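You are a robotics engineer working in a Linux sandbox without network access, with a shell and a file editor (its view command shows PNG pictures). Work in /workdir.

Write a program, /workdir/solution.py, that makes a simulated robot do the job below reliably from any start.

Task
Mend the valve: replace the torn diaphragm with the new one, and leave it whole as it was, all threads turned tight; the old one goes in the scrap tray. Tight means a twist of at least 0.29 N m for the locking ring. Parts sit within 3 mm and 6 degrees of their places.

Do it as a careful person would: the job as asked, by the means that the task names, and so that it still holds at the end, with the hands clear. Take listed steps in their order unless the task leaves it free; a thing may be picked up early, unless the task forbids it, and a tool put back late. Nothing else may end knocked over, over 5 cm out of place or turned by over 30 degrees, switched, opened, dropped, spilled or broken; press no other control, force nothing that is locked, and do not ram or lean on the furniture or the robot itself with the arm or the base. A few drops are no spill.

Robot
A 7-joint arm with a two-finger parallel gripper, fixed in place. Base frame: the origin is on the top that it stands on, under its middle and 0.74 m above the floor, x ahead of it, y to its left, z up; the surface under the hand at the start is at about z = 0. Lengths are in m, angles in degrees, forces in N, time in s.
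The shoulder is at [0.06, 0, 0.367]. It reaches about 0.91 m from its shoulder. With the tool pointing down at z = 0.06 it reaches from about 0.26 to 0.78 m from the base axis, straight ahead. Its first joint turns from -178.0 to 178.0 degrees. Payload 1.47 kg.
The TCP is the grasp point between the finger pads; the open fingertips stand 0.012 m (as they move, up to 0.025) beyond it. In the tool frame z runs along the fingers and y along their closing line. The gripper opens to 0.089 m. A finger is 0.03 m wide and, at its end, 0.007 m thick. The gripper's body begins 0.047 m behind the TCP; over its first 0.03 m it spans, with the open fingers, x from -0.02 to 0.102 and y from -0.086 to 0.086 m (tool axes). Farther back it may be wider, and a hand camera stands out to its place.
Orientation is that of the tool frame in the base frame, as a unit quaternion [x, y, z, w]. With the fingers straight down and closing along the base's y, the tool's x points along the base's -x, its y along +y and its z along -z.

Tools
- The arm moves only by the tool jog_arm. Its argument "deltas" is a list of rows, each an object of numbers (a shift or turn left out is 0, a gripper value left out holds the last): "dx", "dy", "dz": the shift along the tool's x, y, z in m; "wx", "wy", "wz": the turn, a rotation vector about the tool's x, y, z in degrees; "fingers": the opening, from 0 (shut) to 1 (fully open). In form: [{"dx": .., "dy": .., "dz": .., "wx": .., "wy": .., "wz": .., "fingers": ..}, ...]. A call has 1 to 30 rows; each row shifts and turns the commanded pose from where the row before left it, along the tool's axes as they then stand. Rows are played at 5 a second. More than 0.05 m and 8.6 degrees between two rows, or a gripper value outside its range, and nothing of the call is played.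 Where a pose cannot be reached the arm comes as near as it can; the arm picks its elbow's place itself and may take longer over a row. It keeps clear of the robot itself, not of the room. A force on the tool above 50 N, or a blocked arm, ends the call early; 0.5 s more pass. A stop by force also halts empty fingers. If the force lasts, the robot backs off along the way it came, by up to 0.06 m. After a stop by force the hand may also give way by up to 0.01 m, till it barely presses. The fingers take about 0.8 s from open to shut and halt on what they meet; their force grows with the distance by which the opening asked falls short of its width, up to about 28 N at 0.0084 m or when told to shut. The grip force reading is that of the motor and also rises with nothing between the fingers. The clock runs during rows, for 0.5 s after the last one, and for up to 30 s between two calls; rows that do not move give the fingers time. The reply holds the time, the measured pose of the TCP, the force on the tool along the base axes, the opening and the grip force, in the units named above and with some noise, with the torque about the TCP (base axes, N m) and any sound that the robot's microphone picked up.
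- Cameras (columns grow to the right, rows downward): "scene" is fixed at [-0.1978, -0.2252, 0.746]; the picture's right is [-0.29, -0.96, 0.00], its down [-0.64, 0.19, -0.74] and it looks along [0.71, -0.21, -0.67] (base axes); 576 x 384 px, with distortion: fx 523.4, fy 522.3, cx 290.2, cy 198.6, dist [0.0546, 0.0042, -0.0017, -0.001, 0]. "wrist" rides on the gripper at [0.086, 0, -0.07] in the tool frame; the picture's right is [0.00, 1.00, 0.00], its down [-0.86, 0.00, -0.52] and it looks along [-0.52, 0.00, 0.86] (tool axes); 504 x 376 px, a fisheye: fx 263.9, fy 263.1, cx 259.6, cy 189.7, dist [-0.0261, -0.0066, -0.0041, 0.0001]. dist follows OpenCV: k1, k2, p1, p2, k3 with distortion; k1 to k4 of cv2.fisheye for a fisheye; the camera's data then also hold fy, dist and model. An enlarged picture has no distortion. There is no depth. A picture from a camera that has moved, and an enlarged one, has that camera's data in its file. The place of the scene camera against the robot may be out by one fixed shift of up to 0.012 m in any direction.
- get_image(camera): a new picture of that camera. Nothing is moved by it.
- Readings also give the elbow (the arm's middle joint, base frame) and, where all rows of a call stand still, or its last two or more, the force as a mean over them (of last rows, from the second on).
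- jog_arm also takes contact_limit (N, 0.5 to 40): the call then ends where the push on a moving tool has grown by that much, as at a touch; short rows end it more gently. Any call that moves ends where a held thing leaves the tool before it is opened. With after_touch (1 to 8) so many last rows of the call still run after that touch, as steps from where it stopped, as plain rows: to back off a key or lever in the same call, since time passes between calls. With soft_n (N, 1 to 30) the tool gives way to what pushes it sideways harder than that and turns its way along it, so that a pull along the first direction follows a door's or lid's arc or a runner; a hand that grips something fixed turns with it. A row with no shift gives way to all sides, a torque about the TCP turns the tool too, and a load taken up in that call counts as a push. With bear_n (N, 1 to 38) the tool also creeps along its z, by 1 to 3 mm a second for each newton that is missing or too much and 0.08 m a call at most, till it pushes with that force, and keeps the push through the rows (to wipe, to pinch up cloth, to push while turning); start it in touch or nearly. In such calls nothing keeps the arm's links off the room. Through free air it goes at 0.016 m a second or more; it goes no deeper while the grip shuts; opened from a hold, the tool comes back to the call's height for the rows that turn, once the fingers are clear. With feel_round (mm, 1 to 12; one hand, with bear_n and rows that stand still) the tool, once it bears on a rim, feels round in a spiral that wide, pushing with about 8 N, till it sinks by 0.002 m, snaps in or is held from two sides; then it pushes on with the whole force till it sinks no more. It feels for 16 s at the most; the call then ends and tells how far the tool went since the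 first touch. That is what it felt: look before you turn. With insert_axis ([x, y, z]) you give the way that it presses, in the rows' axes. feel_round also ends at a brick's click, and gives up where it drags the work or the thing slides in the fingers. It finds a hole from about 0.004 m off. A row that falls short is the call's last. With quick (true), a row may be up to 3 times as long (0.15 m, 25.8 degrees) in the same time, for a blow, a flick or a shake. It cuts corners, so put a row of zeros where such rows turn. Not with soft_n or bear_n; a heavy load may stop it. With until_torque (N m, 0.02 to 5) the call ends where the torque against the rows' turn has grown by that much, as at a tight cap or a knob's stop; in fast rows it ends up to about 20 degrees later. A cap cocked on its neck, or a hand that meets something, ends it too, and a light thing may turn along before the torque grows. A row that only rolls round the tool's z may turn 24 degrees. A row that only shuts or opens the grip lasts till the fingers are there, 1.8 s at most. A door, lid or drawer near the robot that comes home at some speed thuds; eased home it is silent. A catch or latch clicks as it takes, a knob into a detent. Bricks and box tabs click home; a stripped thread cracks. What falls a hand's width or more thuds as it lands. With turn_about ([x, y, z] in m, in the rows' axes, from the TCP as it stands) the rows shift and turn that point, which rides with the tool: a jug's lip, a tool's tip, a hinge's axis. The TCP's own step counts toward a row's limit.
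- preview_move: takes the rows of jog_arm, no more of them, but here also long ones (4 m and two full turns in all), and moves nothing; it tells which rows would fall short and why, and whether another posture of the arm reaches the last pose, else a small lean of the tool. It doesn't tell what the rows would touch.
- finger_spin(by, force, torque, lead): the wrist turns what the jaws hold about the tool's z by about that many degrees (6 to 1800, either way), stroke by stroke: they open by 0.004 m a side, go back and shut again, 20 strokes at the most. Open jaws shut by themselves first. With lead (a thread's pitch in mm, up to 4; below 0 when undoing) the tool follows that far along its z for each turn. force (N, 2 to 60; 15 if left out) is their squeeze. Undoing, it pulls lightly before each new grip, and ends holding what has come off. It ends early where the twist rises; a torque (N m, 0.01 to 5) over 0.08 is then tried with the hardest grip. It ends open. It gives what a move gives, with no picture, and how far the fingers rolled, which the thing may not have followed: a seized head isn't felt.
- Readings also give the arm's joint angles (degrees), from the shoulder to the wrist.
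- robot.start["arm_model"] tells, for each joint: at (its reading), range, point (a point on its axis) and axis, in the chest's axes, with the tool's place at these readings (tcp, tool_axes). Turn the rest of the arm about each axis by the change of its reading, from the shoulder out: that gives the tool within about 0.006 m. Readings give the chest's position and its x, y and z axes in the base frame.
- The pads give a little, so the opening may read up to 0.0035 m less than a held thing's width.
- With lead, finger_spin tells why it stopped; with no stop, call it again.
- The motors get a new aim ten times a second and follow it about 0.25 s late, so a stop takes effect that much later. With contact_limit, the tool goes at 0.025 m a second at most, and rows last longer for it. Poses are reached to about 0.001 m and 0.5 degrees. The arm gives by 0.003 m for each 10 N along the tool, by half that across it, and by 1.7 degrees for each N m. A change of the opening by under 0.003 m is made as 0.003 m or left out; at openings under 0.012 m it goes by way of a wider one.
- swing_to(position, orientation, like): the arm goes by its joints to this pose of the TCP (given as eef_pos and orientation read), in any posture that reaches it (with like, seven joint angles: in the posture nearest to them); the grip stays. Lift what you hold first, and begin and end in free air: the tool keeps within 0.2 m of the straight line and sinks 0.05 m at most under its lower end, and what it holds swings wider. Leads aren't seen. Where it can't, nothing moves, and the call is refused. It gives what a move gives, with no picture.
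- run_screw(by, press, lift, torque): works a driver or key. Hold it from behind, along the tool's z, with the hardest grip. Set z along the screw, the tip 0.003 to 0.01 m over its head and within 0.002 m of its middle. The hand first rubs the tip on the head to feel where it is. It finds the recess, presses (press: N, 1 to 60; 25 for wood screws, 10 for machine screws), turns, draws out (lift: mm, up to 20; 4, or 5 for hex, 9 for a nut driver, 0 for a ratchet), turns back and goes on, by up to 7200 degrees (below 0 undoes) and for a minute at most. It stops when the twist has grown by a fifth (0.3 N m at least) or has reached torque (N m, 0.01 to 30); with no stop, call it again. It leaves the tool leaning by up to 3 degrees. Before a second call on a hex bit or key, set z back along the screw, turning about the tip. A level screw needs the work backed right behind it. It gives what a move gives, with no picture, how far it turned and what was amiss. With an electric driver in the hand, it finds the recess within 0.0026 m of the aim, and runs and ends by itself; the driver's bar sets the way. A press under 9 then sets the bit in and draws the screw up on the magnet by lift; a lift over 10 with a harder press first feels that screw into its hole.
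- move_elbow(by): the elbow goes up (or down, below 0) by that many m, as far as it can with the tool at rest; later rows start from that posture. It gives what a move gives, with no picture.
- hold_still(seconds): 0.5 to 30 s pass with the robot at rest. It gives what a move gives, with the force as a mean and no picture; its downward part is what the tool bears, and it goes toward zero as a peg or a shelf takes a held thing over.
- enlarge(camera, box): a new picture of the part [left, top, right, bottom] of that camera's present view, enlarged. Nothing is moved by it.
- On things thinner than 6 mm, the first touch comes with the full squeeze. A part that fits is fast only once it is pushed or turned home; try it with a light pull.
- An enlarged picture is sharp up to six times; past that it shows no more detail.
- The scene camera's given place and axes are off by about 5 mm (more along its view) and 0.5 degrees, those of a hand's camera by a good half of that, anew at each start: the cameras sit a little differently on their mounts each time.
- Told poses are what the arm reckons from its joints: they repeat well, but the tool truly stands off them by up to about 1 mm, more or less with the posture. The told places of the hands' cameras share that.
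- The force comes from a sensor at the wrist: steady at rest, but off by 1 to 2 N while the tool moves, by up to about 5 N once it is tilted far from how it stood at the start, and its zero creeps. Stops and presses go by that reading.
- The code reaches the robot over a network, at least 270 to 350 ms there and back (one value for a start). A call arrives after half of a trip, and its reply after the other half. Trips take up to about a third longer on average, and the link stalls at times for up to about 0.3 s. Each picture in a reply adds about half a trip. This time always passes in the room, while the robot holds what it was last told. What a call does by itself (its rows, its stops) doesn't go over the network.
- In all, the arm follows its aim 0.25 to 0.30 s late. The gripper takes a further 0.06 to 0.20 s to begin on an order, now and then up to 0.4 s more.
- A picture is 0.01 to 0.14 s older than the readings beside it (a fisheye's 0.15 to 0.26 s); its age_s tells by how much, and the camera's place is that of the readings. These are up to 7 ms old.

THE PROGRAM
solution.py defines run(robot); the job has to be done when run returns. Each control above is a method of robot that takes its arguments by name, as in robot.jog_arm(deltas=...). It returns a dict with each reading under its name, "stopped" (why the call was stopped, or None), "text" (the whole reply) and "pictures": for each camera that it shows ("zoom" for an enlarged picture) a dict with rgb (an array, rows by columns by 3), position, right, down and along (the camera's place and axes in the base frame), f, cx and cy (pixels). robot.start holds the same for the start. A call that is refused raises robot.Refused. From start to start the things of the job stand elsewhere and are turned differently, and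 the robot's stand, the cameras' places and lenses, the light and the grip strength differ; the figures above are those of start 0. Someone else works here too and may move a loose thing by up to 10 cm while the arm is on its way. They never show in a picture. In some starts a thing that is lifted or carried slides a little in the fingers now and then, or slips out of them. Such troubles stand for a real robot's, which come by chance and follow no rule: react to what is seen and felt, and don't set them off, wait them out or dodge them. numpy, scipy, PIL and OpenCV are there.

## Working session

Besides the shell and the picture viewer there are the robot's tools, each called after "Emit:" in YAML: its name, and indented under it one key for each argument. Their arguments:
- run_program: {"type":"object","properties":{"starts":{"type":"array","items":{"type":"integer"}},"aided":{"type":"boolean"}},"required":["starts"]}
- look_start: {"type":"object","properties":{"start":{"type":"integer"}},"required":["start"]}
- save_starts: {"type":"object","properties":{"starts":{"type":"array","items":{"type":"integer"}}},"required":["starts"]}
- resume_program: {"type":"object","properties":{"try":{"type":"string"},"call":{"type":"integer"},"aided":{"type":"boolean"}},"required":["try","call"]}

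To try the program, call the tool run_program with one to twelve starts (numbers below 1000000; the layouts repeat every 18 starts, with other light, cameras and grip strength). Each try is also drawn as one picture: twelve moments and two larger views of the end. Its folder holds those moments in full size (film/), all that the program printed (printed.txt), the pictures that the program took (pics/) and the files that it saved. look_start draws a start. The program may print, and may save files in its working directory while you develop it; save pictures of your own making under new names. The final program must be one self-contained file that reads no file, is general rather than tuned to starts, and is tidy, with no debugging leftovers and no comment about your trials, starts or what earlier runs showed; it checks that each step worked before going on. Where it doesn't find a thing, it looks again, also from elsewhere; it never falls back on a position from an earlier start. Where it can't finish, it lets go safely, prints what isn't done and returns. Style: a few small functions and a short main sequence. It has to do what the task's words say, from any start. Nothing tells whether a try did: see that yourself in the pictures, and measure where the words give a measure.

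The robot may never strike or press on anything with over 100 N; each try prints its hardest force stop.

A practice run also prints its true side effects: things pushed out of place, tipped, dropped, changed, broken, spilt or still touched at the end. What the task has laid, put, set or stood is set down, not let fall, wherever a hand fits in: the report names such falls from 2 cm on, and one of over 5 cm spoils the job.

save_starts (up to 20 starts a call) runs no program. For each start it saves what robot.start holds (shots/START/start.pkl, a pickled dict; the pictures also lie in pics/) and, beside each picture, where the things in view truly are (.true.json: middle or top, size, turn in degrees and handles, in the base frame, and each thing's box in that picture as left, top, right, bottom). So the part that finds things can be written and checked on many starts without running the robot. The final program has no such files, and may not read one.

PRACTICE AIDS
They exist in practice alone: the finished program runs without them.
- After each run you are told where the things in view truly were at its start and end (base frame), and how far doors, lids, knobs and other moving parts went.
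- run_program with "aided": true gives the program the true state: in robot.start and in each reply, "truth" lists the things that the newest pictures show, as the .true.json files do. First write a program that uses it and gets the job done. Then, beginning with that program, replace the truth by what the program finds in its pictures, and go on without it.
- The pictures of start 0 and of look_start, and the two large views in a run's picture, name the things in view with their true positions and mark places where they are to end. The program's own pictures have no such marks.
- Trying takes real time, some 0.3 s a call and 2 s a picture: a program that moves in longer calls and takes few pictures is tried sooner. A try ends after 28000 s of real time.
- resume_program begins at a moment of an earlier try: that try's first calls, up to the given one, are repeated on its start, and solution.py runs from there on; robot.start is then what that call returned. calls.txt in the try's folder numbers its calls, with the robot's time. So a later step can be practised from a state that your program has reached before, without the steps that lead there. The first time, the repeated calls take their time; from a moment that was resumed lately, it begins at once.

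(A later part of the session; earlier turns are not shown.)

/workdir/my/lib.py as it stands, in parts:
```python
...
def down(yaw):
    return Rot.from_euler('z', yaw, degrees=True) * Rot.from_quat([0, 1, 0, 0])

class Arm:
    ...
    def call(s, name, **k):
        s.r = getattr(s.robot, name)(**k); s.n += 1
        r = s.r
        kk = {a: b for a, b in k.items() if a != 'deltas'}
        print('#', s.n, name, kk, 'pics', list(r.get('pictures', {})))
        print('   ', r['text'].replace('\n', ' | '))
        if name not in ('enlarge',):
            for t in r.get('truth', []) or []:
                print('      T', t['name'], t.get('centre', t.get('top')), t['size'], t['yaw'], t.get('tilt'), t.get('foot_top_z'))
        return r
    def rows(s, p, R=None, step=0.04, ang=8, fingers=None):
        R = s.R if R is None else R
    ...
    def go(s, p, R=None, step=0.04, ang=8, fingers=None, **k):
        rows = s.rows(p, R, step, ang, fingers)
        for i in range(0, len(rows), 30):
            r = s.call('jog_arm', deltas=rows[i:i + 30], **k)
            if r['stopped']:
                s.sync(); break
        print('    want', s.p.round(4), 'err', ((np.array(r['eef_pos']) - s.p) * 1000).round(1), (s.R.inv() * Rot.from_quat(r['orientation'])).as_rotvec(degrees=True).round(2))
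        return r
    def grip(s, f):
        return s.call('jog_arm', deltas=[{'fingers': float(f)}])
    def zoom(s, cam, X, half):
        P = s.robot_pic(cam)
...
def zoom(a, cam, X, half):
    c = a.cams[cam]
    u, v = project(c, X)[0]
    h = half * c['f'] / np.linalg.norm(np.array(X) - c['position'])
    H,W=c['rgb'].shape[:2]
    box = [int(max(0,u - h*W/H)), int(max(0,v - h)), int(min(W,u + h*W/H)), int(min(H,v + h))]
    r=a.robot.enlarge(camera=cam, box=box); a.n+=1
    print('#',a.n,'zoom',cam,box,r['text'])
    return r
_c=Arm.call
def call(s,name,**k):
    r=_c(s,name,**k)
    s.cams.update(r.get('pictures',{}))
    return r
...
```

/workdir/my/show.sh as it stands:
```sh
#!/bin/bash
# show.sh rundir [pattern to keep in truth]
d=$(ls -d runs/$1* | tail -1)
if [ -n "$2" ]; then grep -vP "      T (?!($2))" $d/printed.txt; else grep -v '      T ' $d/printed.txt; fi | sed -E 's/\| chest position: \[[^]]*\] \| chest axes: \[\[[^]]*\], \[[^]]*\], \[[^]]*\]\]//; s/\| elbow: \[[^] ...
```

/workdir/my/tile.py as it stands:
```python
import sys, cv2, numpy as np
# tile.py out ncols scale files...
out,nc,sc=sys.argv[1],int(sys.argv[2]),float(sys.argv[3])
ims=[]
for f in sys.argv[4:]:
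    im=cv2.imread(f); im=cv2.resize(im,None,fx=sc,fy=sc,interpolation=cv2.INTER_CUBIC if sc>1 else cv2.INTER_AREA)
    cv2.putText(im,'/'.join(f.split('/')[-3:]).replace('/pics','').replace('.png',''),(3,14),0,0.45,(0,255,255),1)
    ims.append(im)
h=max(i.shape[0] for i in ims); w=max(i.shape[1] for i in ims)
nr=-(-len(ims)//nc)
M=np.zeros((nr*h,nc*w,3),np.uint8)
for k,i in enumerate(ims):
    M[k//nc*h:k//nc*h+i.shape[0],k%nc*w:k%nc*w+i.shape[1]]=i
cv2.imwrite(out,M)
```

Emit:
resume_program:
  try: "004_start13"
  call: 35
  aided: true

```text
start 13: the program ran to its end; ended at 195 s after 33 calls; force stops 0; side effects: none; picture: runs/005_start13/film.png
truly, at the start (base frame, m): new diaphragm middle [0.416, -0.19, 0.011], turned -90.0 degrees; valve bonnet middle [0.304, -0.233, 0.093], turned -45.0 degrees; locking ring middle [0.304, -0.233, 0.074], turned -45.0 degrees; valve scrap top [0.516, -0.375, 0.004], turned -45.0 degrees
truly, at the end (base frame, m): new diaphragm middle [0.416, -0.19, 0.011], turned -90.0 degrees; support plate middle [0.304, -0.233, 0.077], turned -45.0 degrees; valve spring middle [0.304, -0.233, 0.08], turned -45.0 degrees; valve bonnet middle [0.364, -0.453, 0.021], turned -44.0 degrees; locking ring middle [0.264, -0.393, 0.012], turned -43.0 degrees; torn diaphragm middle [0.304, -0.233, 0.077], turned -45.0 degrees; valve scrap top [0.516, -0.375, 0.004], turned -45.0 degrees; leaflet middle [0.554, -0.095, 0.133], turned -39.0 degrees; scrap tray middle [0.516, -0.375, 0.012], turned -45.0 degrees
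24] -45.0 0 [0.0, 0.024]
      T leaflet [0.554, -0.095, 0.133] [0.42, 0.193, 0.265] -39.0 0 [0.0, 0.265]
# 29 zoom wrist [194, 103, 320, 197] 3.76 times; it has an f, cx and cy of its own
# 30 jog_arm {} pics []
    time: 193.0 | eef_pos: [0.3035, -0.2322, 0.1394] | orientation: [-0.384, 0.923, -0.001, -0.002] | force: [-0.3, 0.1, -0.1] | torque: [0.0, -0.04, 0.01] | gripper_width: 0.0536 | grip_force: 0.1 | joint angles: [-79.7, -2.5, 36.8, 156.3, 2.8, 25.6, 89.3] | elbow: [0.0961, -0.0232, 0.6621] | joints allow a turn about the tool's z of: [130.0, -260.0] | chest position: [0.0, 0.0001, 0.367] | chest axes: [[1.0, 0.0, 0.0], [0.0, 1.0, 0.0], [0.0, 0.0, 1.0]]
      T new diaphragm [0.416, -0.19, 0.011] [0.041, 0.041, 0.022] -90.0 0 [0.0, 0.022]
      T support plate [0.304, -0.233, 0.077] [0.039, 0.037, 0.014] -45.0 0 [0.07, 0.084]
      T valve spring [0.304, -0.233, 0.08] [0.025, 0.024, 0.014] -45.0 0 [0.073, 0.087]
      T valve bonnet [0.364, -0.453, 0.021] [0.051, 0.051, 0.041] -44.0 0 [0.0, 0.041]
      T locking ring [0.264, -0.393, 0.012] [0.06, 0.06, 0.024] -43.0 0 [0.0, 0.024]
      T torn diaphragm [0.304, -0.233, 0.077] [0.041, 0.041, 0.022] -45.0 0 [0.066, 0.088]
      T valve scrap [0.516, -0.375, 0.004] [0.124, 0.094] -45.0 None None
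      T leaflet [0.554, -0.095, 0.133] [0.42, 0.193, 0.265] -39.0 0 [0.0, 0.265]
      T scrap tray [0.516, -0.375, 0.012] [0.13, 0.1, 0.024] -45.0 0 [0.0, 0.024]
    want [ 0.304 -0.233  0.14 ] err [-0.5  0.8 -0.6] [ 0.02  0.26 -0.18]
# 31 get_image {'camera': 'wrist'} pics ['wrist']
    taken
      T new diaphragm [0.416, -0.19, 0.011] [0.041, 0.041, 0.022] -90.0 0 [0.0, 0.022]
      T support plate [0.304, -0.233, 0.077] [0.039, 0.037, 0.014] -45.0 0 [0.07, 0.084]
      T valve spring [0.304, -0.233, 0.08] [0.025, 0.024, 0.014] -45.0 0 [0.073, 0.087]
      T valve bonnet [0.364, -0.453, 0.021] [0.051, 0.051, 0.041] -44.0 0 [0.0, 0.041]
      T locking ring [0.264, -0.393, 0.012] [0.06, 0.06, 0.024] -43.0 0 [0.0, 0.024]
      T torn diaphragm [0.304, -0.233, 0.077] [0.041, 0.041, 0.022] -45.0 0 [0.066, 0.088]
      T valve scrap [0.516, -0.375, 0.004] [0.124, 0.094] -45.0 None None
      T leaflet [0.554, -0.095, 0.133] [0.42, 0.193, 0.265] -39.0 0 [0.0, 0.265]
      T scrap tray [0.516, -0.375, 0.012] [0.13, 0.1, 0.024] -45.0 0 [0.0, 0.024]
# 32 zoom wrist [188, 151, 325, 253] 3.51 times; it has an f, cx and cy of its own
# 33 zoom scene [255, 198, 301, 229] 12.36 times; it has an f, cx and cy of its own
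```

```bash
cd /workdir; ls runs; cat runs/004*/calls.txt | tail -12; my/show.sh 005 '(?!new|valve scrap|scrap|leaf)' | cut -c1-330
```

```text
002_start13
003_start13
004_start13
005_start13
25 43.1 s jog_arm
26 45.3 s jog_arm
27 56.2 s finger_spin
28 56.6 s get_image
29 79.8 s finger_spin
30 80.2 s get_image
31 103.0 s finger_spin
32 103.3 s get_image
33 126.2 s finger_spin
34 126.6 s get_image
35 147.6 s finger_spin
36 148.0 s get_image
# 1 jog_arm {}
    time: 149.8 | eef_pos: [0.3036, -0.2337, 0.1565] | orientation: [0.92, 0.392, -0.009, 0.0] | force: [0.0, 0.1, -0.1] | torque: [0.0, 0.0, 0.01] | gripper_width: 0.0596 | grip_force: 27.7   | allow: [270.0, -80.0] 
      T valve bonnet [0.304, -0.233, 0.093] [0.051, 0.051, 0.041] -45.0 0 [0.072, 0.113]
      T locking ring [0.304, -0.233, 0.145] [0.06, 0.06, 0.024] 138.0 1 [0.133, 0.158]
    want [ 0.304  -0.2338  0.1563] err [-0.4  0.1  0.2] [0. 0. 0.]
# 2 get_image {'camera': 'scene'} pics ['scene']
    taken
      T valve bonnet [0.304, -0.233, 0.093] [0.051, 0.051, 0.041] -45.0 0 [0.072, 0.113]
      T locking ring [0.304, -0.233, 0.145] [0.06, 0.06, 0.024] 138.0 1 [0.133, 0.158]
# 3 jog_arm {}
    time: 153.6 | eef_pos: [0.3042, -0.2339, 0.1572] | orientation: [0.924, -0.382, -0.002, -0.001] | force: [0.0, 0.2, 0.0] | torque: [-0.03, 0.01, 0.01] | gripper_width: 0.0596 | grip_force: 28.2   | allow: [220.0, -170.0] 
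      T valve bonnet [0.304, -0.233, 0.093] [0.051, 0.051, 0.041] -45.0 0 [0.072, 0.113]
      T locking ring [0.304, -0.234, 0.146] [0.06, 0.06, 0.024] 47.0 0 [0.134, 0.158]
    want [ 0.304  -0.2338  0.1563] err [ 0.2 -0.1  0.9] [ 0.02 -0.26 -0.08]
# 4 jog_arm {}
    time: 157.0 | eef_pos: [0.3041, -0.2335, 0.1563] | orientation: [-0.384, 0.924, 0.0, 0.003] | force: [-0.1, 0.1, 0.2] | torque: [-0.02, -0.01, 0.01] | gripper_width: 0.0596 | grip_force: 27.8   | allow: [130.0, -260.0] 
      T valve bonnet [0.304, -0.233, 0.093] [0.051, 0.051, 0.041] -45.0 0 [0.072, 0.113]
      T locking ring [0.304, -0.233, 0.145] [0.06, 0.06, 0.024] -43.0 0 [0.133, 0.157]
    want [ 0.304  -0.2338  0.1563] err [0.1 0.3 0. ] [ 0.13 -0.32 -0.13]
# 5 get_image {'camera': 'wrist'} pics ['wrist']
    taken
      T valve bonnet [0.304, -0.233, 0.093] [0.051, 0.051, 0.041] -45.0 0 [0.072, 0.113]
      T locking ring [0.304, -0.234, 0.145] [0.06, 0.06, 0.024] -43.0 0 [0.133, 0.157]
# 6 jog_arm {}
    time: 159.6 | eef_pos: [0.2636, -0.3934, 0.1492] | orientation: [-0.381, 0.925, 0.0, 0.002] | force: [-0.3, 0.1, 0.0] | torque: [-0.01, -0.04, 0.0] | gripper_width: 0.0596 | grip_force: 27.6   | allow: [100.0, -290.0] 
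      T valve bonnet [0.304, -0.233, 0.093] [0.051, 0.051, 0.041] -45.0 0 [0.072, 0.113]
      T locking ring [0.264, -0.393, 0.138] [0.06, 0.06, 0.024] -43.0 1 [0.126, 0.15]
    want [ 0.264 -0.393  0.15 ] err [-0.4 -0.4 -0.8] [ 0.09 -0.21  0.23]
# 7 jog_arm {}
    time: 161.1 | eef_pos: [0.2636, -0.3934, 0.0347] | orientation: [-0.381, 0.925, 0.0, 0.002] | force: [0.2, 0.0, -0.2] | torque: [0.02, 0.04, -0.01] | gripper_width: 0.0596 | grip_force: 27.5   | allow: [150.0, -290.0] 
      T valve bonnet [0.304, -0.233, 0.093] [0.051, 0.051, 0.041] -45.0 0 [0.072, 0.113]
      T locking ring [0.264, -0.393, 0.023] [0.06, 0.06, 0.024] -43.0 1 [0.011, 0.036]
    want [ 0.264 -0.393  0.035] err [-0.4 -0.4 -0.3] [ 0.09 -0.21  0.23]
# 8 jog_arm {'contact_limit': 3}
    time: 163.6 | eef_pos: [0.2639, -0.3933, 0.0236] | orientation: [-0.381, 0.925, 0.0, 0.002] | force: [0.0, 0.1, 0.6] | torque: [0.0, 0.0, 0.0] | gripper_width: 0.0596 | grip_force: 27.3   | allow: [150.0, -290.0]  | stopped in row 9: the force on the tool changed by as much as was asked; the commanded pose now lies on the ro
      T valve bonnet [0.304, -0.233, 0.093] [0.051, 0.051, 0.041] -45.0 0 [0.072, 0.113]
      T locking ring [0.264, -0.393, 0.012] [0.06, 0.06, 0.024] -43.0 0 [0.0, 0.024]
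    want [ 0.2639 -0.3933  0.0236] err [0. 0. 0.] [0. 0. 0.]
# 9 jog_arm {}
    time: 165.1 | eef_pos: [0.2639, -0.3933, 0.0235] | orientation: [-0.381, 0.925, 0.0, 0.002] | force: [0.0, 0.0, 0.5] | mean force: [0.07, 0.1, 0.4] | torque: [-0.01, 0.0, 0.01] | gripper_width: 0.0755 | grip_force: 0.0   | allow: [150.0, -290.0] 
      T valve bonnet [0.304, -0.233, 0.093] [0.051, 0.051, 0.041] -45.0 0 [0.072, 0.113]
      T locking ring [0.264, -0.393, 0.012] [0.06, 0.06, 0.024] -43.0 0 [0.0, 0.024]
# 10 jog_arm {}
    time: 166.8 | eef_pos: [0.2646, -0.3927, 0.1502] | orientation: [-0.385, 0.923, -0.001, -0.002] | force: [-0.4, -0.2, 0.1] | torque: [0.02, -0.05, 0.01] | gripper_width: 0.0755 | grip_force: 0.1   | allow: [100.0, -290.0] 
      T valve bonnet [0.304, -0.233, 0.093] [0.051, 0.051, 0.041] -45.0 0 [0.072, 0.113]
      T locking ring [0.264, -0.393, 0.012] [0.06, 0.06, 0.024] -43.0 0 [0.0, 0.024]
    want [ 0.264 -0.393  0.15 ] err [0.6 0.3 0.2] [ 0.02  0.26 -0.28]
# 11 get_image {'camera': 'wrist'} pics ['wrist']
    taken
      T valve bonnet [0.304, -0.233, 0.093] [0.051, 0.051, 0.041] -45.0 0 [0.072, 0.113]
      T locking ring [0.264, -0.393, 0.012] [0.06, 0.06, 0.024] -43.0 0 [0.0, 0.024]
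# 12 zoom wrist [195, 103, 321, 197] 3.76 times; it has an f, cx and cy of its own
# 13 jog_arm {}
    time: 170.0 | eef_pos: [0.3034, -0.2323, 0.1498] | orientation: [-0.385, 0.923, 0.0, -0.002] | force: [-0.1, -0.1, 0.5] | torque: [0.0, -0.01, 0.01] | gripper_width: 0.0755 | grip_force: 0.0   | allow: [90.0, -260.0] 
      T valve bonnet [0.304, -0.233, 0.093] [0.051, 0.051, 0.041] -45.0 0 [0.072, 0.113]
      T locking ring [0.264, -0.393, 0.012] [0.06, 0.06, 0.024] -43.0 0 [0.0, 0.024]
    want [ 0.304 -0.233  0.15 ] err [-0.6  0.7 -0.2] [-0.09  0.21 -0.28]
# 14 get_image {'camera': 'wrist'} pics ['wrist']
    taken
      T valve bonnet [0.304, -0.233, 0.093] [0.051, 0.051, 0.041] -45.0 0 [0.072, 0.113]
      T locking ring [0.264, -0.393, 0.012] [0.06, 0.06, 0.024] -43.0 0 [0.0, 0.024]
# 15 zoom wrist [165, 134, 348, 270] 2.54 times; it has an f, cx and cy of its own
# 16 zoom scene [247, 189, 309, 230] 9.30 times; it has an f, cx and cy of its own
# 17 jog_arm {}
    time: 173.2 | eef_pos: [0.3038, -0.2327, 0.1174] | orientation: [-0.384, 0.923, 0.001, -0.001] | force: [0.0, 0.2, 0.3] | torque: [-0.03, 0.0, 0.01] | gripper_width: 0.0448 | grip_force: 0.0   | allow: [80.0, -310.0] 
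      T valve bonnet [0.304, -0.233, 0.093] [0.051, 0.051, 0.041] -45.0 0 [0.072, 0.113]
      T locking ring [0.264, -0.393, 0.012] [0.06, 0.06, 0.024] -43.0 0 [0.0, 0.024]
    want [ 0.304 -0.233  0.118] err [-0.2  0.3 -0.6] [-0.15  0.06 -0.18]
# 18 jog_arm {}
    time: 175.3 | eef_pos: [0.3038, -0.2327, 0.1177] | orientation: [-0.384, 0.923, 0.0, -0.002] | force: [-0.1, 0.4, 0.6] | mean force: [-0.02, 0.35, 0.5] | torque: [-0.03, -0.02, 0.01] | gripper_width: 0.0259 | grip_force: 28.2   | allow: [80.0, -310.0] 
      T valve bonnet [0.303, -0.233, 0.093] [0.051, 0.051, 0.041] -44.0 0 [0.072, 0.113]
      T locking ring [0.264, -0.393, 0.012] [0.06, 0.06, 0.024] -43.0 0 [0.0, 0.024]
# 19 jog_arm {}
    time: 178.6 | eef_pos: [0.304, -0.2325, 0.1699] | orientation: [-0.384, 0.923, 0.0, -0.002] | force: [-0.3, 0.1, -0.6] | torque: [-0.02, -0.04, 0.01] | gripper_width: 0.0259 | grip_force: 28.2   | allow: [130.0, -260.0] 
      T valve bonnet [0.304, -0.233, 0.145] [0.051, 0.051, 0.041] -44.0 0 [0.124, 0.165]
      T locking ring [0.264, -0.393, 0.012] [0.06, 0.06, 0.024] -43.0 0 [0.0, 0.024]
    want [ 0.304 -0.233  0.17 ] err [ 0.   0.5 -0.1] [-0.09  0.21 -0.18]
# 20 get_image {'camera': 'wrist'} pics ['wrist']
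    taken
      T support plate [0.304, -0.233, 0.077] [0.039, 0.037, 0.014] -45.0 0 [0.07, 0.084]
      T valve spring [0.304, -0.233, 0.08] [0.025, 0.024, 0.014] -45.0 0 [0.073, 0.087]
      T valve bonnet [0.304, -0.233, 0.145] [0.051, 0.051, 0.041] -44.0 0 [0.124, 0.165]
      T locking ring [0.264, -0.393, 0.012] [0.06, 0.06, 0.024] -43.0 0 [0.0, 0.024]
      T torn diaphragm [0.304, -0.233, 0.077] [0.041, 0.041, 0.022] -45.0 0 [0.066, 0.088]
# 21 zoom wrist [175, 123, 340, 246] 2.87 times; it has an f, cx and cy of its own
# 22 zoom scene [231, 174, 324, 236] 6.18 times; it has an f, cx and cy of its own
# 23 jog_arm {}
    time: 182.4 | eef_pos: [0.3637, -0.4526, 0.1692] | orientation: [-0.384, 0.923, 0.001, -0.002] | force: [-0.1, 0.5, -0.5] | torque: [-0.07, 0.0, 0.01] | gripper_width: 0.0259 | grip_force: 27.6   | allow: [130.0, -290.0] 
      T support plate [0.304, -0.233, 0.077] [0.039, 0.037, 0.014] -45.0 0 [0.07, 0.084]
      T valve spring [0.304, -0.233, 0.08] [0.025, 0.024, 0.014] -45.0 0 [0.073, 0.087]
      T valve bonnet [0.363, -0.453, 0.144] [0.051, 0.051, 0.041] -44.0 0 [0.123, 0.164]
      T locking ring [0.264, -0.393, 0.012] [0.06, 0.06, 0.024] -43.0 0 [0.0, 0.024]
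      T torn diaphragm [0.304, -0.233, 0.077] [0.041, 0.041, 0.022] -45.0 0 [0.066, 0.088]
    want [ 0.364 -0.453  0.17 ] err [-0.3  0.4 -0.8] [-0.19  0.17 -0.18]
# 24 jog_arm {}
    time: 184.1 | eef_pos: [0.3642, -0.4525, 0.0594] | orientation: [-0.384, 0.923, 0.0, -0.002] | force: [0.0, 0.3, -0.5] | torque: [-0.04, 0.0, 0.01] | gripper_width: 0.0259 | grip_force: 27.6   | allow: [130.0, -290.0] 
      T support plate [0.304, -0.233, 0.077] [0.039, 0.037, 0.014] -45.0 0 [0.07, 0.084]
      T valve spring [0.304, -0.233, 0.08] [0.025, 0.024, 0.014] -45.0 0 [0.073, 0.087]
      T valve bonnet [0.364, -0.453, 0.034] [0.051, 0.051, 0.041] -44.0 0 [0.013, 0.055]
      T locking ring [0.264, -0.393, 0.012] [0.06, 0.06, 0.024] -43.0 0 [0.0, 0.024]
      T torn diaphragm [0.304, -0.233, 0.077] [0.041, 0.041, 0.022] -45.0 0 [0.066, 0.088]
    want [ 0.364 -0.453  0.06 ] err [ 0.2  0.5 -0.6] [-0.09  0.21 -0.18]
# 25 jog_arm {'contact_limit': 3}
    time: 186.8 | eef_pos: [0.3642, -0.4532, 0.0459] | orientation: [-0.384, 0.923, 0.0, -0.002] | force: [0.3, 0.1, 0.6] | torque: [-0.05, 0.01, 0.01] | gripper_width: 0.0259 | grip_force: 28.2   | allow: [130.0, -290.0]  | stopped in row 9: the force on the tool changed by as much as was asked; the commanded pose now lies on t
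      T support plate [0.304, -0.233, 0.077] [0.039, 0.037, 0.014] -45.0 0 [0.07, 0.084]
      T valve spring [0.304, -0.233, 0.08] [0.025, 0.024, 0.014] -45.0 0 [0.073, 0.087]
      T valve bonnet [0.364, -0.453, 0.021] [0.051, 0.051, 0.041] -44.0 0 [0.0, 0.041]
      T locking ring [0.264, -0.393, 0.012] [0.06, 0.06, 0.024] -43.0 0 [0.0, 0.024]
      T torn diaphragm [0.304, -0.233, 0.077] [0.041, 0.041, 0.022] -45.0 0 [0.066, 0.088]
    want [ 0.3642 -0.4532  0.0459] err [0. 0. 0.] [0. 0. 0.]
# 26 jog_arm {}
    time: 188.3 | eef_pos: [0.3642, -0.4532, 0.0459] | orientation: [-0.384, 0.923, 0.0, -0.002] | force: [0.0, 0.1, 0.4] | mean force: [0.0, 0.13, 0.32] | torque: [-0.01, 0.0, 0.0] | gripper_width: 0.0536 | grip_force: 0.1   | allow: [130.0, -290.0] 
      T support plate [0.304, -0.233, 0.077] [0.039, 0.037, 0.014] -45.0 0 [0.07, 0.084]
      T valve spring [0.304, -0.233, 0.08] [0.025, 0.024, 0.014] -45.0 0 [0.073, 0.087]
      T valve bonnet [0.364, -0.453, 0.021] [0.051, 0.051, 0.041] -44.0 0 [0.0, 0.041]
      T locking ring [0.264, -0.393, 0.012] [0.06, 0.06, 0.024] -43.0 0 [0.0, 0.024]
      T torn diaphragm [0.304, -0.233, 0.077] [0.041, 0.041, 0.022] -45.0 0 [0.066, 0.088]
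# 27 jog_arm {}
    time: 189.8 | eef_pos: [0.3636, -0.4517, 0.1501] | orientation: [-0.384, 0.923, 0.0, -0.002] | force: [0.1, 0.2, 0.0] | torque: [-0.02, 0.03, 0.02] | gripper_width: 0.0536 | grip_force: 0.1   | allow: [130.0, -290.0] 
      T support plate [0.304, -0.233, 0.077] [0.039, 0.037, 0.014] -45.0 0 [0.07, 0.084]
      T valve spring [0.304, -0.233, 0.08] [0.025, 0.024, 0.014] -45.0 0 [0.073, 0.087]
      T valve bonnet [0.364, -0.453, 0.021] [0.051, 0.051, 0.041] -44.0 0 [0.0, 0.041]
      T locking ring [0.264, -0.393, 0.012] [0.06, 0.06, 0.024] -43.0 0 [0.0, 0.024]
      T torn diaphragm [0.304, -0.233, 0.077] [0.041, 0.041, 0.022] -45.0 0 [0.066, 0.088]
    want [ 0.364 -0.453  0.15 ] err [-0.4  1.3  0.1] [-0.09  0.21 -0.18]
# 28 get_image {'camera': 'wrist'} pics ['wrist']
    taken
      T support plate [0.304, -0.233, 0.077] [0.039, 0.037, 0.014] -45.0 0 [0.07, 0.084]
      T valve spring [0.304, -0.233, 0.08] [0.025, 0.024, 0.014] -45.0 0 [0.073, 0.087]
      T valve bonnet [0.364, -0.453, 0.021] [0.051, 0.051, 0.041] -44.0 0 [0.0, 0.041]
      T locking ring [0.264, -0.393, 0.012] [0.06, 0.06, 0.024] -43.0 0 [0.0, 0.024]
      T torn diaphragm [0.304, -0.233, 0.077] [0.041, 0.041, 0.022] -45.0 0 [0.066, 0.088]
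# 29 zoom wrist [194, 103, 320, 197] 3.76 times; it has an f, cx and cy of its own
# 30 jog_arm {}
    time: 193.0 | eef_pos: [0.3035, -0.2322, 0.1394] | orientation: [-0.384, 0.923, -0.001, -0.002] | force: [-0.3, 0.1, -0.1] | torque: [0.0, -0.04, 0.01] | gripper_width: 0.0536 | grip_force: 0.1   | allow: [130.0, -260.0] 
      T support plate [0.304, -0.233, 0.077] [0.039, 0.037, 0.014] -45.0 0 [0.07, 0.084]
      T valve spring [0.304, -0.233, 0.08] [0.025, 0.024, 0.014] -45.0 0 [0.073, 0.087]
      T valve bonnet [0.364, -0.453, 0.021] [0.051, 0.051, 0.041] -44.0 0 [0.0, 0.041]
      T locking ring [0.264, -0.393, 0.012] [0.06, 0.06, 0.024] -43.0 0 [0.0, 0.024]
      T torn diaphragm [0.304, -0.233, 0.077] [0.041, 0.041, 0.022] -45.0 0 [0.066, 0.088]
    want [ 0.304 -0.233  0.14 ] err [-0.5  0.8 -0.6] [ 0.02  0.26 -0.18]
# 31 get_image {'camera': 'wrist'} pics ['wrist']
    taken
      T support plate [0.304, -0.233, 0.077] [0.039, 0.037, 0.014] -45.0 0 [0.07, 0.084]
      T valve spring [0.304, -0.233, 0.08] [0.025, 0.024, 0.014] -45.0 0 [0.073, 0.087]
      T valve bonnet [0.364, -0.453, 0.021] [0.051, 0.051, 0.041] -44.0 0 [0.0, 0.041]
      T locking ring [0.264, -0.393, 0.012] [0.06, 0.06, 0.024] -43.0 0 [0.0, 0.024]
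      T torn diaphragm [0.304, -0.233, 0.077] [0.041, 0.041, 0.022] -45.0 0 [0.066, 0.088]
# 32 zoom wrist [188, 151, 325, 253] 3.51 times; it has an f, cx and cy of its own
# 33 zoom scene [255, 198, 301, 229] 12.36 times; it has an f, cx and cy of its own
```

```bash
cd /workdir; python3 my/tile.py my/t.png 4 0.9 $(ls runs/005_start13/pics/*.png | tail -n +1 | grep -v scene | tail -14)
```

```text
(no output)
```

View /workdir/my/t.png

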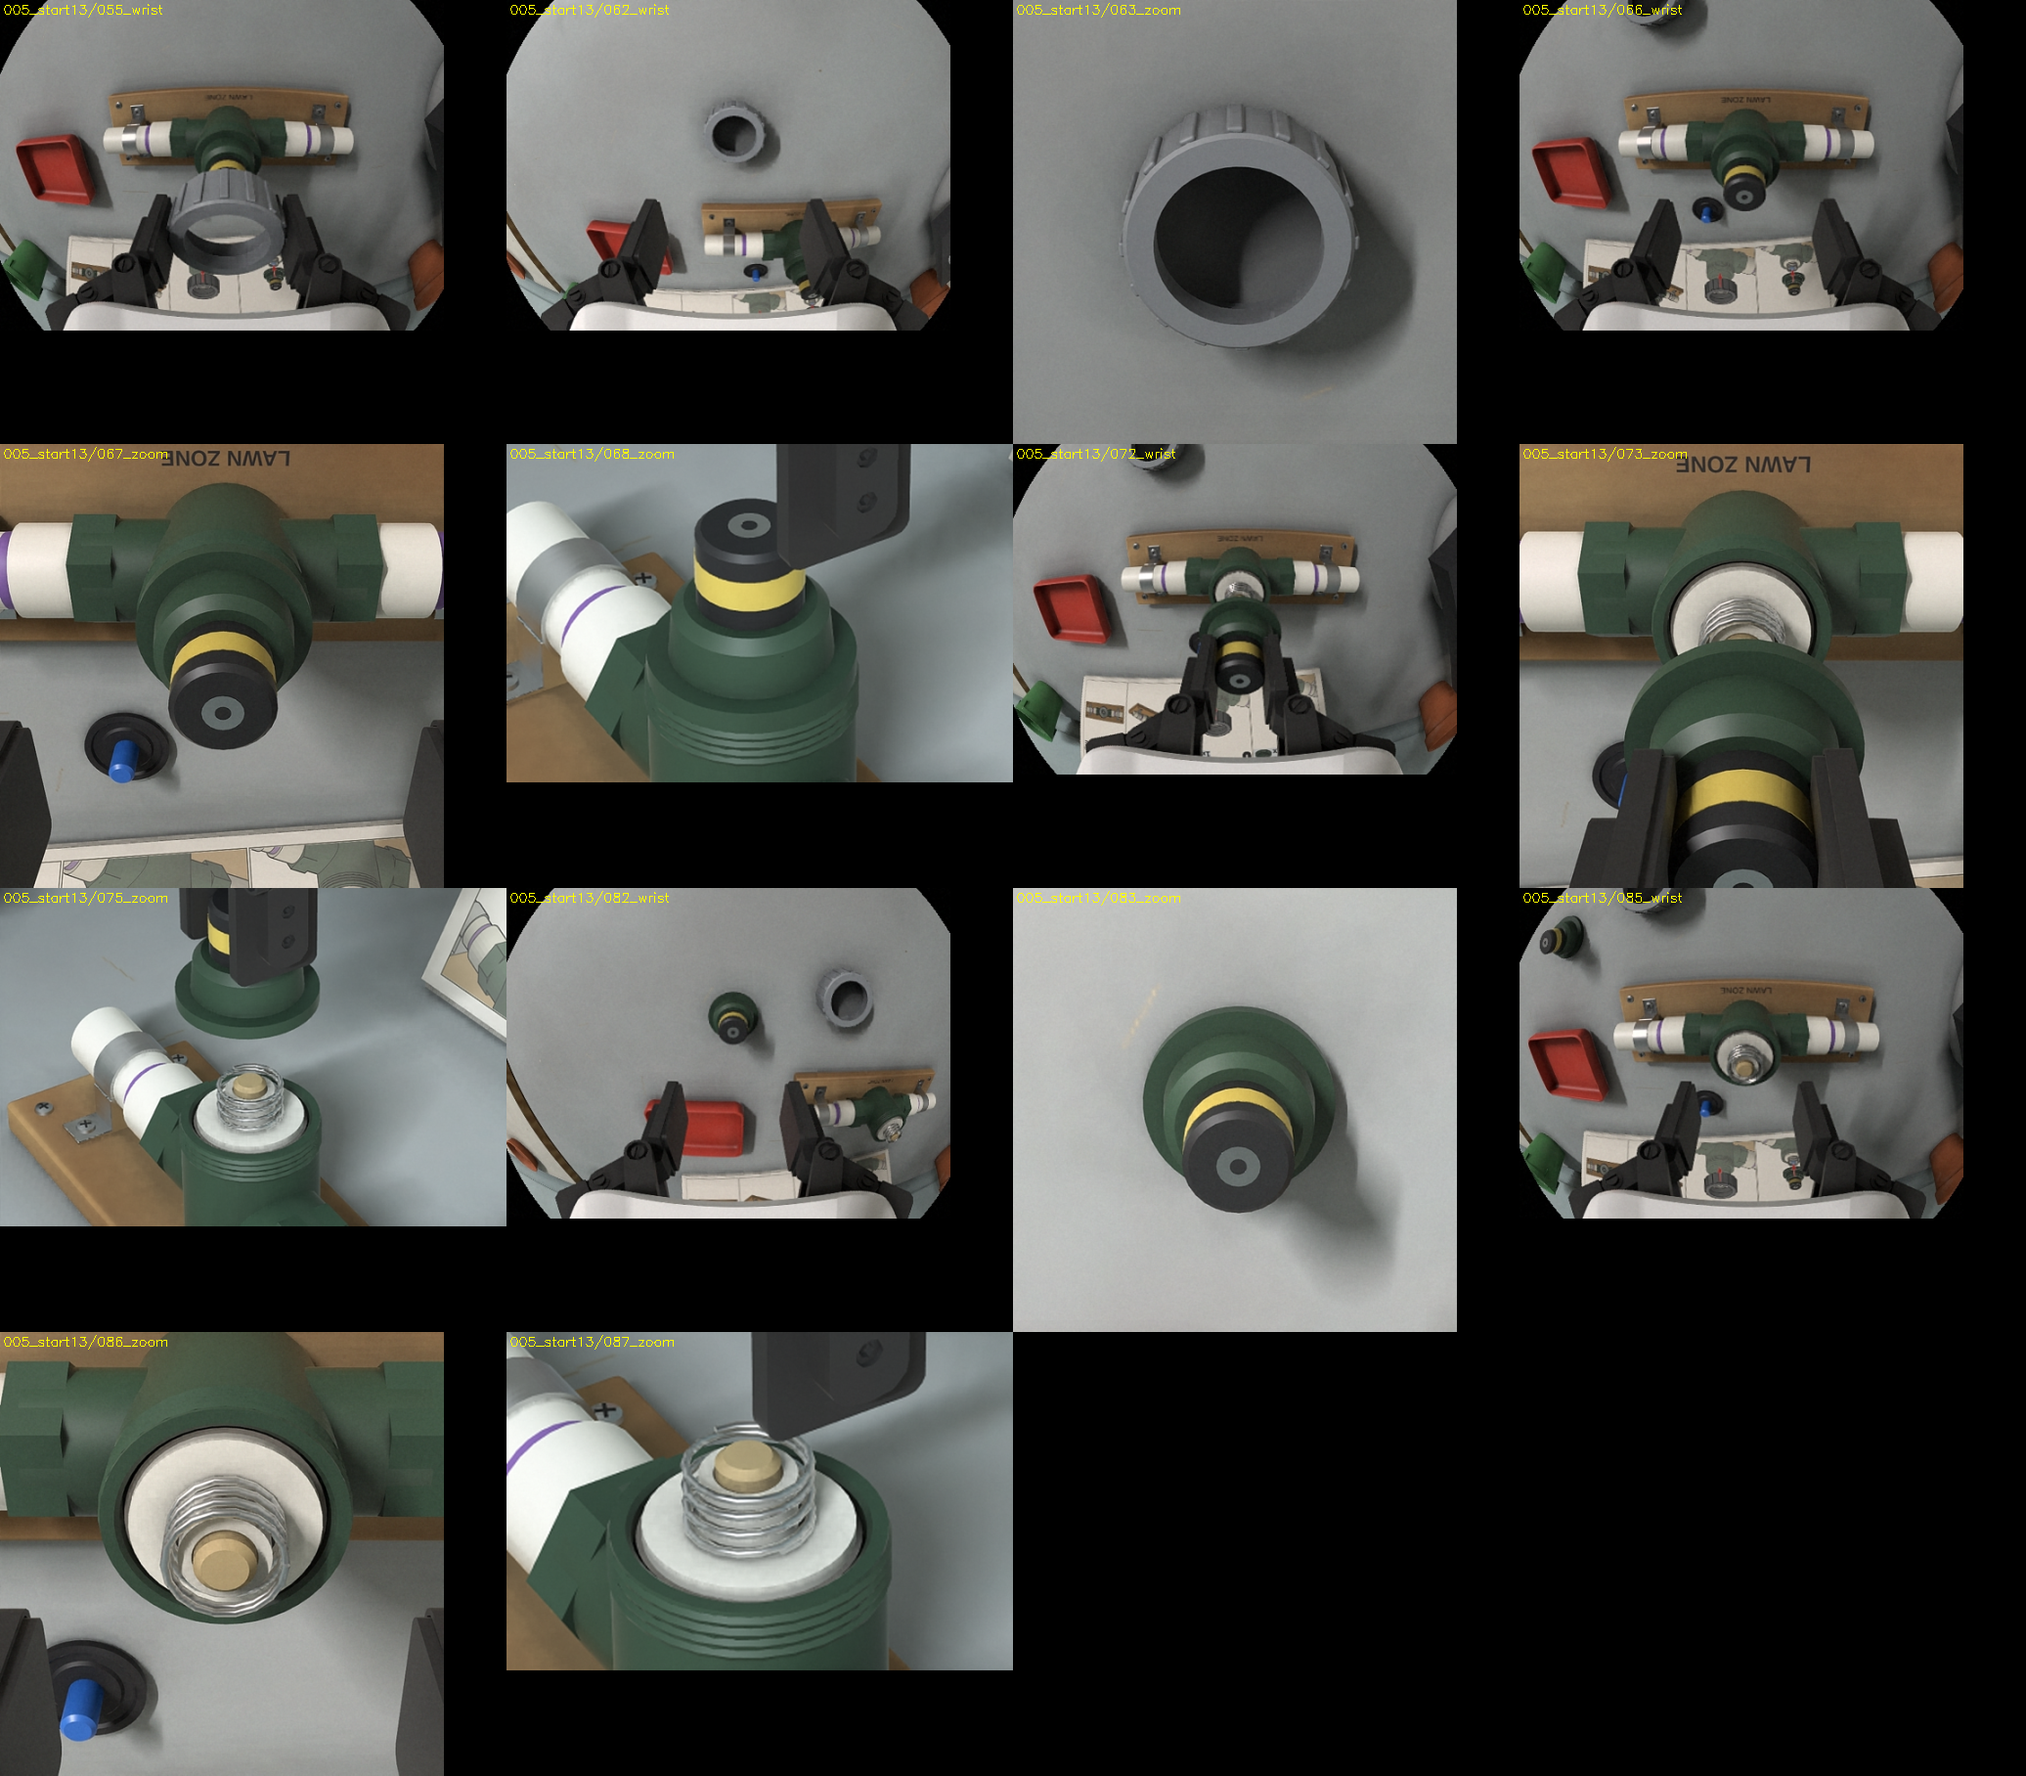

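```bash
cd /workdir; cat runs/005_start13/pics/086_zoom.json; echo; cat runs/005_start13/pics/085_wrist.json; echo; tail -1 runs/005_start13/calls.txt
python3 - <<'E'
s=open('my/lib.py').read()
a=s.index("        kk = {a: b"); b=s.index("        return r\n    def rows")
s=s[:a]+"        log(s,name,k,r)\n"+s[b:]
s=s.replace("        print('    want'","        0 and print('    want'")
s=s.replace("    print('#',a.n,'zoom',cam,box,r['text'])\n","")
s+='''
_seen={}
def log(s,name,k,r):
    kk=' '.join(f'{a}={b}' for a,b in k.items() if a not in('deltas','position','orientation','like'))
    o=f'#{s.n} {name} {kk}'
    if 'eef_pos' in r and name!='get_image':
        R=Rot.from_quat(r['orientation']); x=R.apply([1,0,0]); z=R.apply([0,0,1])
        o+=f" t{r['time']} p{(np.array(r['eef_pos'])*1000).round(1)} yaw{np.degrees(np.arctan2(-x[1],-x[0])):.1f} tilt{np.degrees(z[:2]).round(1)} F{r.get('mean force',r['force'])} M{r['torque']} w{r['gripper_width']*1000:.1f} g{r['grip_force']}"
        o+=' '+' | '.join(l for l in r['text'].split('\\n') if l.split(':')[0] not in ('time','eef_pos','orientation','force','mean force','torque','gripper_width','grip_force','joint angles','elbow','chest position','chest axes',"joints allow a turn about the tool's z of"))[:200]
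    print(o)
    for t in r.get('truth',[]) or []:
        v=(t.get('centre',t.get('top')),t['yaw'],t.get('tilt'),t.get('foot_top_z'))
        if _seen.get(t['name'])!=v: print('      T',t['name'],*v)
        _seen[t['name']]=v
'''
open('my/lib.py','w').write(s)
E
cat > my/e1.py <<'E'
def see(a,X,h=0.03,scene=True):
    a.call('get_image',camera='wrist'); zoom(a,'wrist',X,h)
    if scene: zoom(a,'scene',X,h)
def run(robot):
    a=Arm(robot)
    a.call('get_image',camera='scene')
    V=np.array([0.304,-0.233,0]); R=down(45)
    for name,Q,op,gr,h in [('spring',V+[-0.10,-0.10,0],0.42,0.022/0.089,0.073),('plate',V+[0.0,-0.1,0],0.36,0,0.070),('dia',V+[0.15,-0.3,0],0.3,0,0.066)]:
        a.go(V+[0,0,0.12],R,fingers=op)
        a.go(V+[0,0,0.1005],R,step=0.005,contact_limit=4)
        a.grip(gr)
        a.go(V+[0,0,0.15],R,step=0.005)
        see(a,V+[0,0,0.125],0.025)
        a.go(Q+[0,0,0.15],R)
        a.go(Q+[0,0,0.1005-h+0.006],R)
        a.go(Q+[0,0,0.1005-h-0.002],R,step=0.001,contact_limit=2)
        a.grip(op)
        a.go(Q+[0,0,0.09],R)
        see(a,Q+[0,0,0.01])
        a.go(Q+[0,0,0.15],R)
        a.go(V+[0,0,0.14],R)
        see(a,V+[0,0,0.075])
E
cat my/lib.py my/e1.py > solution.py
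```

```text
{"position": [0.2429, -0.2936, 0.2091], "right": [-0.7087, 0.7056, 0.0034], "down": [0.6068, 0.6071, 0.5131], "along": [0.36, 0.3656, -0.8583], "f": 926.8, "cx": 263.9, "cy": 205.2, "age_s": 0.225}
{"position": [0.2427, -0.2933, 0.2091], "right": [-0.7086, 0.7056, 0.0032], "down": [0.6069, 0.6072, 0.5128], "along": [0.3599, 0.3653, -0.8585], "f": 263.9, "cx": 259.6, "cy": 189.7, "fy": 263.1, "dist": [-0.0261, -0.0066, -0.0041, 0.0001], "model": "fisheye", "age_s": 0.202}
68 194.3 s enlarge
```

Emit:
resume_program:
  try: "005_start13"
  call: 65
  aided: true

```text
start 13: the program ran to its end; ended at 269 s after 61 calls; force stops 0; side effects: none; picture: runs/006_start13/film.png
truly, at the start (base frame, m): new diaphragm middle [0.416, -0.19, 0.011], turned -90.0 degrees; valve bonnet middle [0.304, -0.233, 0.093], turned -45.0 degrees; locking ring middle [0.304, -0.233, 0.074], turned -45.0 degrees; valve scrap top [0.516, -0.375, 0.004], turned -45.0 degrees
truly, at the end (base frame, m): new diaphragm middle [0.416, -0.19, 0.011], turned -90.0 degrees; support plate middle [0.303, -0.333, 0.007], turned -45.0 degrees; valve spring middle [0.204, -0.333, 0.007], turned -45.0 degrees; valve bonnet middle [0.364, -0.453, 0.021], turned -44.0 degrees; locking ring middle [0.264, -0.393, 0.012], turned -43.0 degrees; torn diaphragm middle [0.454, -0.533, 0.011], turned -45.0 degrees; valve scrap top [0.516, -0.375, 0.004], turned -45.0 degrees; leaflet middle [0.554, -0.095, 0.133], turned -39.0 degrees; scrap tray middle [0.516, -0.375, 0.012], turned -45.0 degrees
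[0.303, -0.333, 0.007] -45.0 0 [0.0, 0.014]
#32 jog_arm  t236.0 p[ 303.6 -332.7   30.4] yaw45.1 tilt[ 0.2 -0.2] F[-0.06, 0.15, 0.37] M[-0.04, 0.0, 0.01] w31.8 g0.0 
#33 jog_arm  t237.6 p[ 303.5 -332.3   89.6] yaw45.1 tilt[-0.5  0. ] F[-0.1, 0.0, -0.2] M[-0.01, -0.01, 0.01] w31.8 g0.0 
#34 get_image camera=wrist
#37 jog_arm  t240.3 p[ 304.7 -332.6  150.3] yaw45.1 tilt[-0.4 -0. ] F[0.1, -0.3, 0.1] M[0.04, 0.03, 0.0] w31.8 g0.1 
#38 jog_arm  t241.8 p[ 303.9 -231.8  140.2] yaw45.1 tilt[-0.4 -0.2] F[-0.2, 0.1, -0.1] M[-0.01, -0.03, 0.0] w31.8 g0.0 
#39 get_image camera=wrist
#42 jog_arm  t244.4 p[ 304.3 -233.   119.7] yaw45.2 tilt[-0.4 -0. ] F[-0.1, -0.1, -0.1] M[0.02, -0.01, 0.01] w26.6 g0.1 
#43 jog_arm contact_limit=4 t246.1 p[ 303.6 -232.9  100.6] yaw45.2 tilt[-0.4 -0. ] F[-0.3, -0.1, 0.0] M[0.01, -0.03, 0.01] w26.6 g0.1 
#44 jog_arm  t247.6 p[ 303.5 -232.9  100.6] yaw45.2 tilt[-0.4 -0. ] F[-0.23, 0.05, 0.14] M[0.01, -0.02, 0.01] w10.0 g27.9 
      T torn diaphragm [0.304, -0.233, 0.077] -45.0 0 [0.066, 0.088]
#45 jog_arm  t250.7 p[ 304.3 -232.6  149.2] yaw45.2 tilt[-0.4  0.1] F[-0.2, -0.1, -0.4] M[0.01, -0.02, 0.0] w10.0 g27.5 
      T torn diaphragm [0.304, -0.233, 0.126] -45.0 0 [0.115, 0.137]
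#46 get_image camera=wrist
#49 jog_arm  t255.0 p[ 454.6 -532.9  149.1] yaw45.0 tilt[-0.5  0. ] F[-0.3, 0.6, -0.2] M[-0.08, -0.04, 0.0] w10.0 g27.9 
      T torn diaphragm [0.454, -0.533, 0.125] -45.0 0 [0.114, 0.136]
#50 jog_arm  t256.5 p[ 454.3 -533.5   40.6] yaw45.0 tilt[-0.4 -0. ] F[0.3, 0.1, -0.1] M[-0.01, 0.04, 0.02] w10.0 g27.7 
      T torn diaphragm [0.454, -0.534, 0.017] -45.0 0 [0.006, 0.028]
#51 jog_arm contact_limit=2 t258.8 p[ 454.2 -533.6   35. ] yaw45.0 tilt[-0.4  0.1] F[-0.2, -0.4, 0.3] M[0.03, -0.06, 0.0] w10.0 g27.0 stopped in row 7: the force on the tool changed by as much as was asked; the commanded pose now lies on the row's line, as far along as the tool got
      T torn diaphragm [0.454, -0.533, 0.011] -45.0 0 [0.0, 0.022]
#52 jog_arm  t260.3 p[ 454.1 -533.5   34.9] yaw45.0 tilt[-0.4  0.1] F[-0.16, -0.09, -0.01] M[-0.02, 0.01, 0.01] w26.6 g0.1 
#53 jog_arm  t261.6 p[ 453.3 -531.9   89.1] yaw45.1 tilt[0.2 0.2] F[-0.1, 0.0, 0.0] M[0.01, -0.02, 0.0] w26.6 g0.0 
#54 get_image camera=wrist
#57 jog_arm  t264.4 p[ 453.3 -532.4  150.3] yaw45.1 tilt[0.2 0.1] F[-0.2, 0.2, -0.4] M[-0.02, -0.02, -0.01] w26.6 g0.1 
#58 jog_arm  t267.1 p[ 303.4 -231.8  139.3] yaw45.0 tilt[ 0.1 -0.1] F[0.1, 0.1, 0.1] M[0.0, 0.03, 0.0] w26.6 g0.0 
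#59 get_image camera=wrist
```

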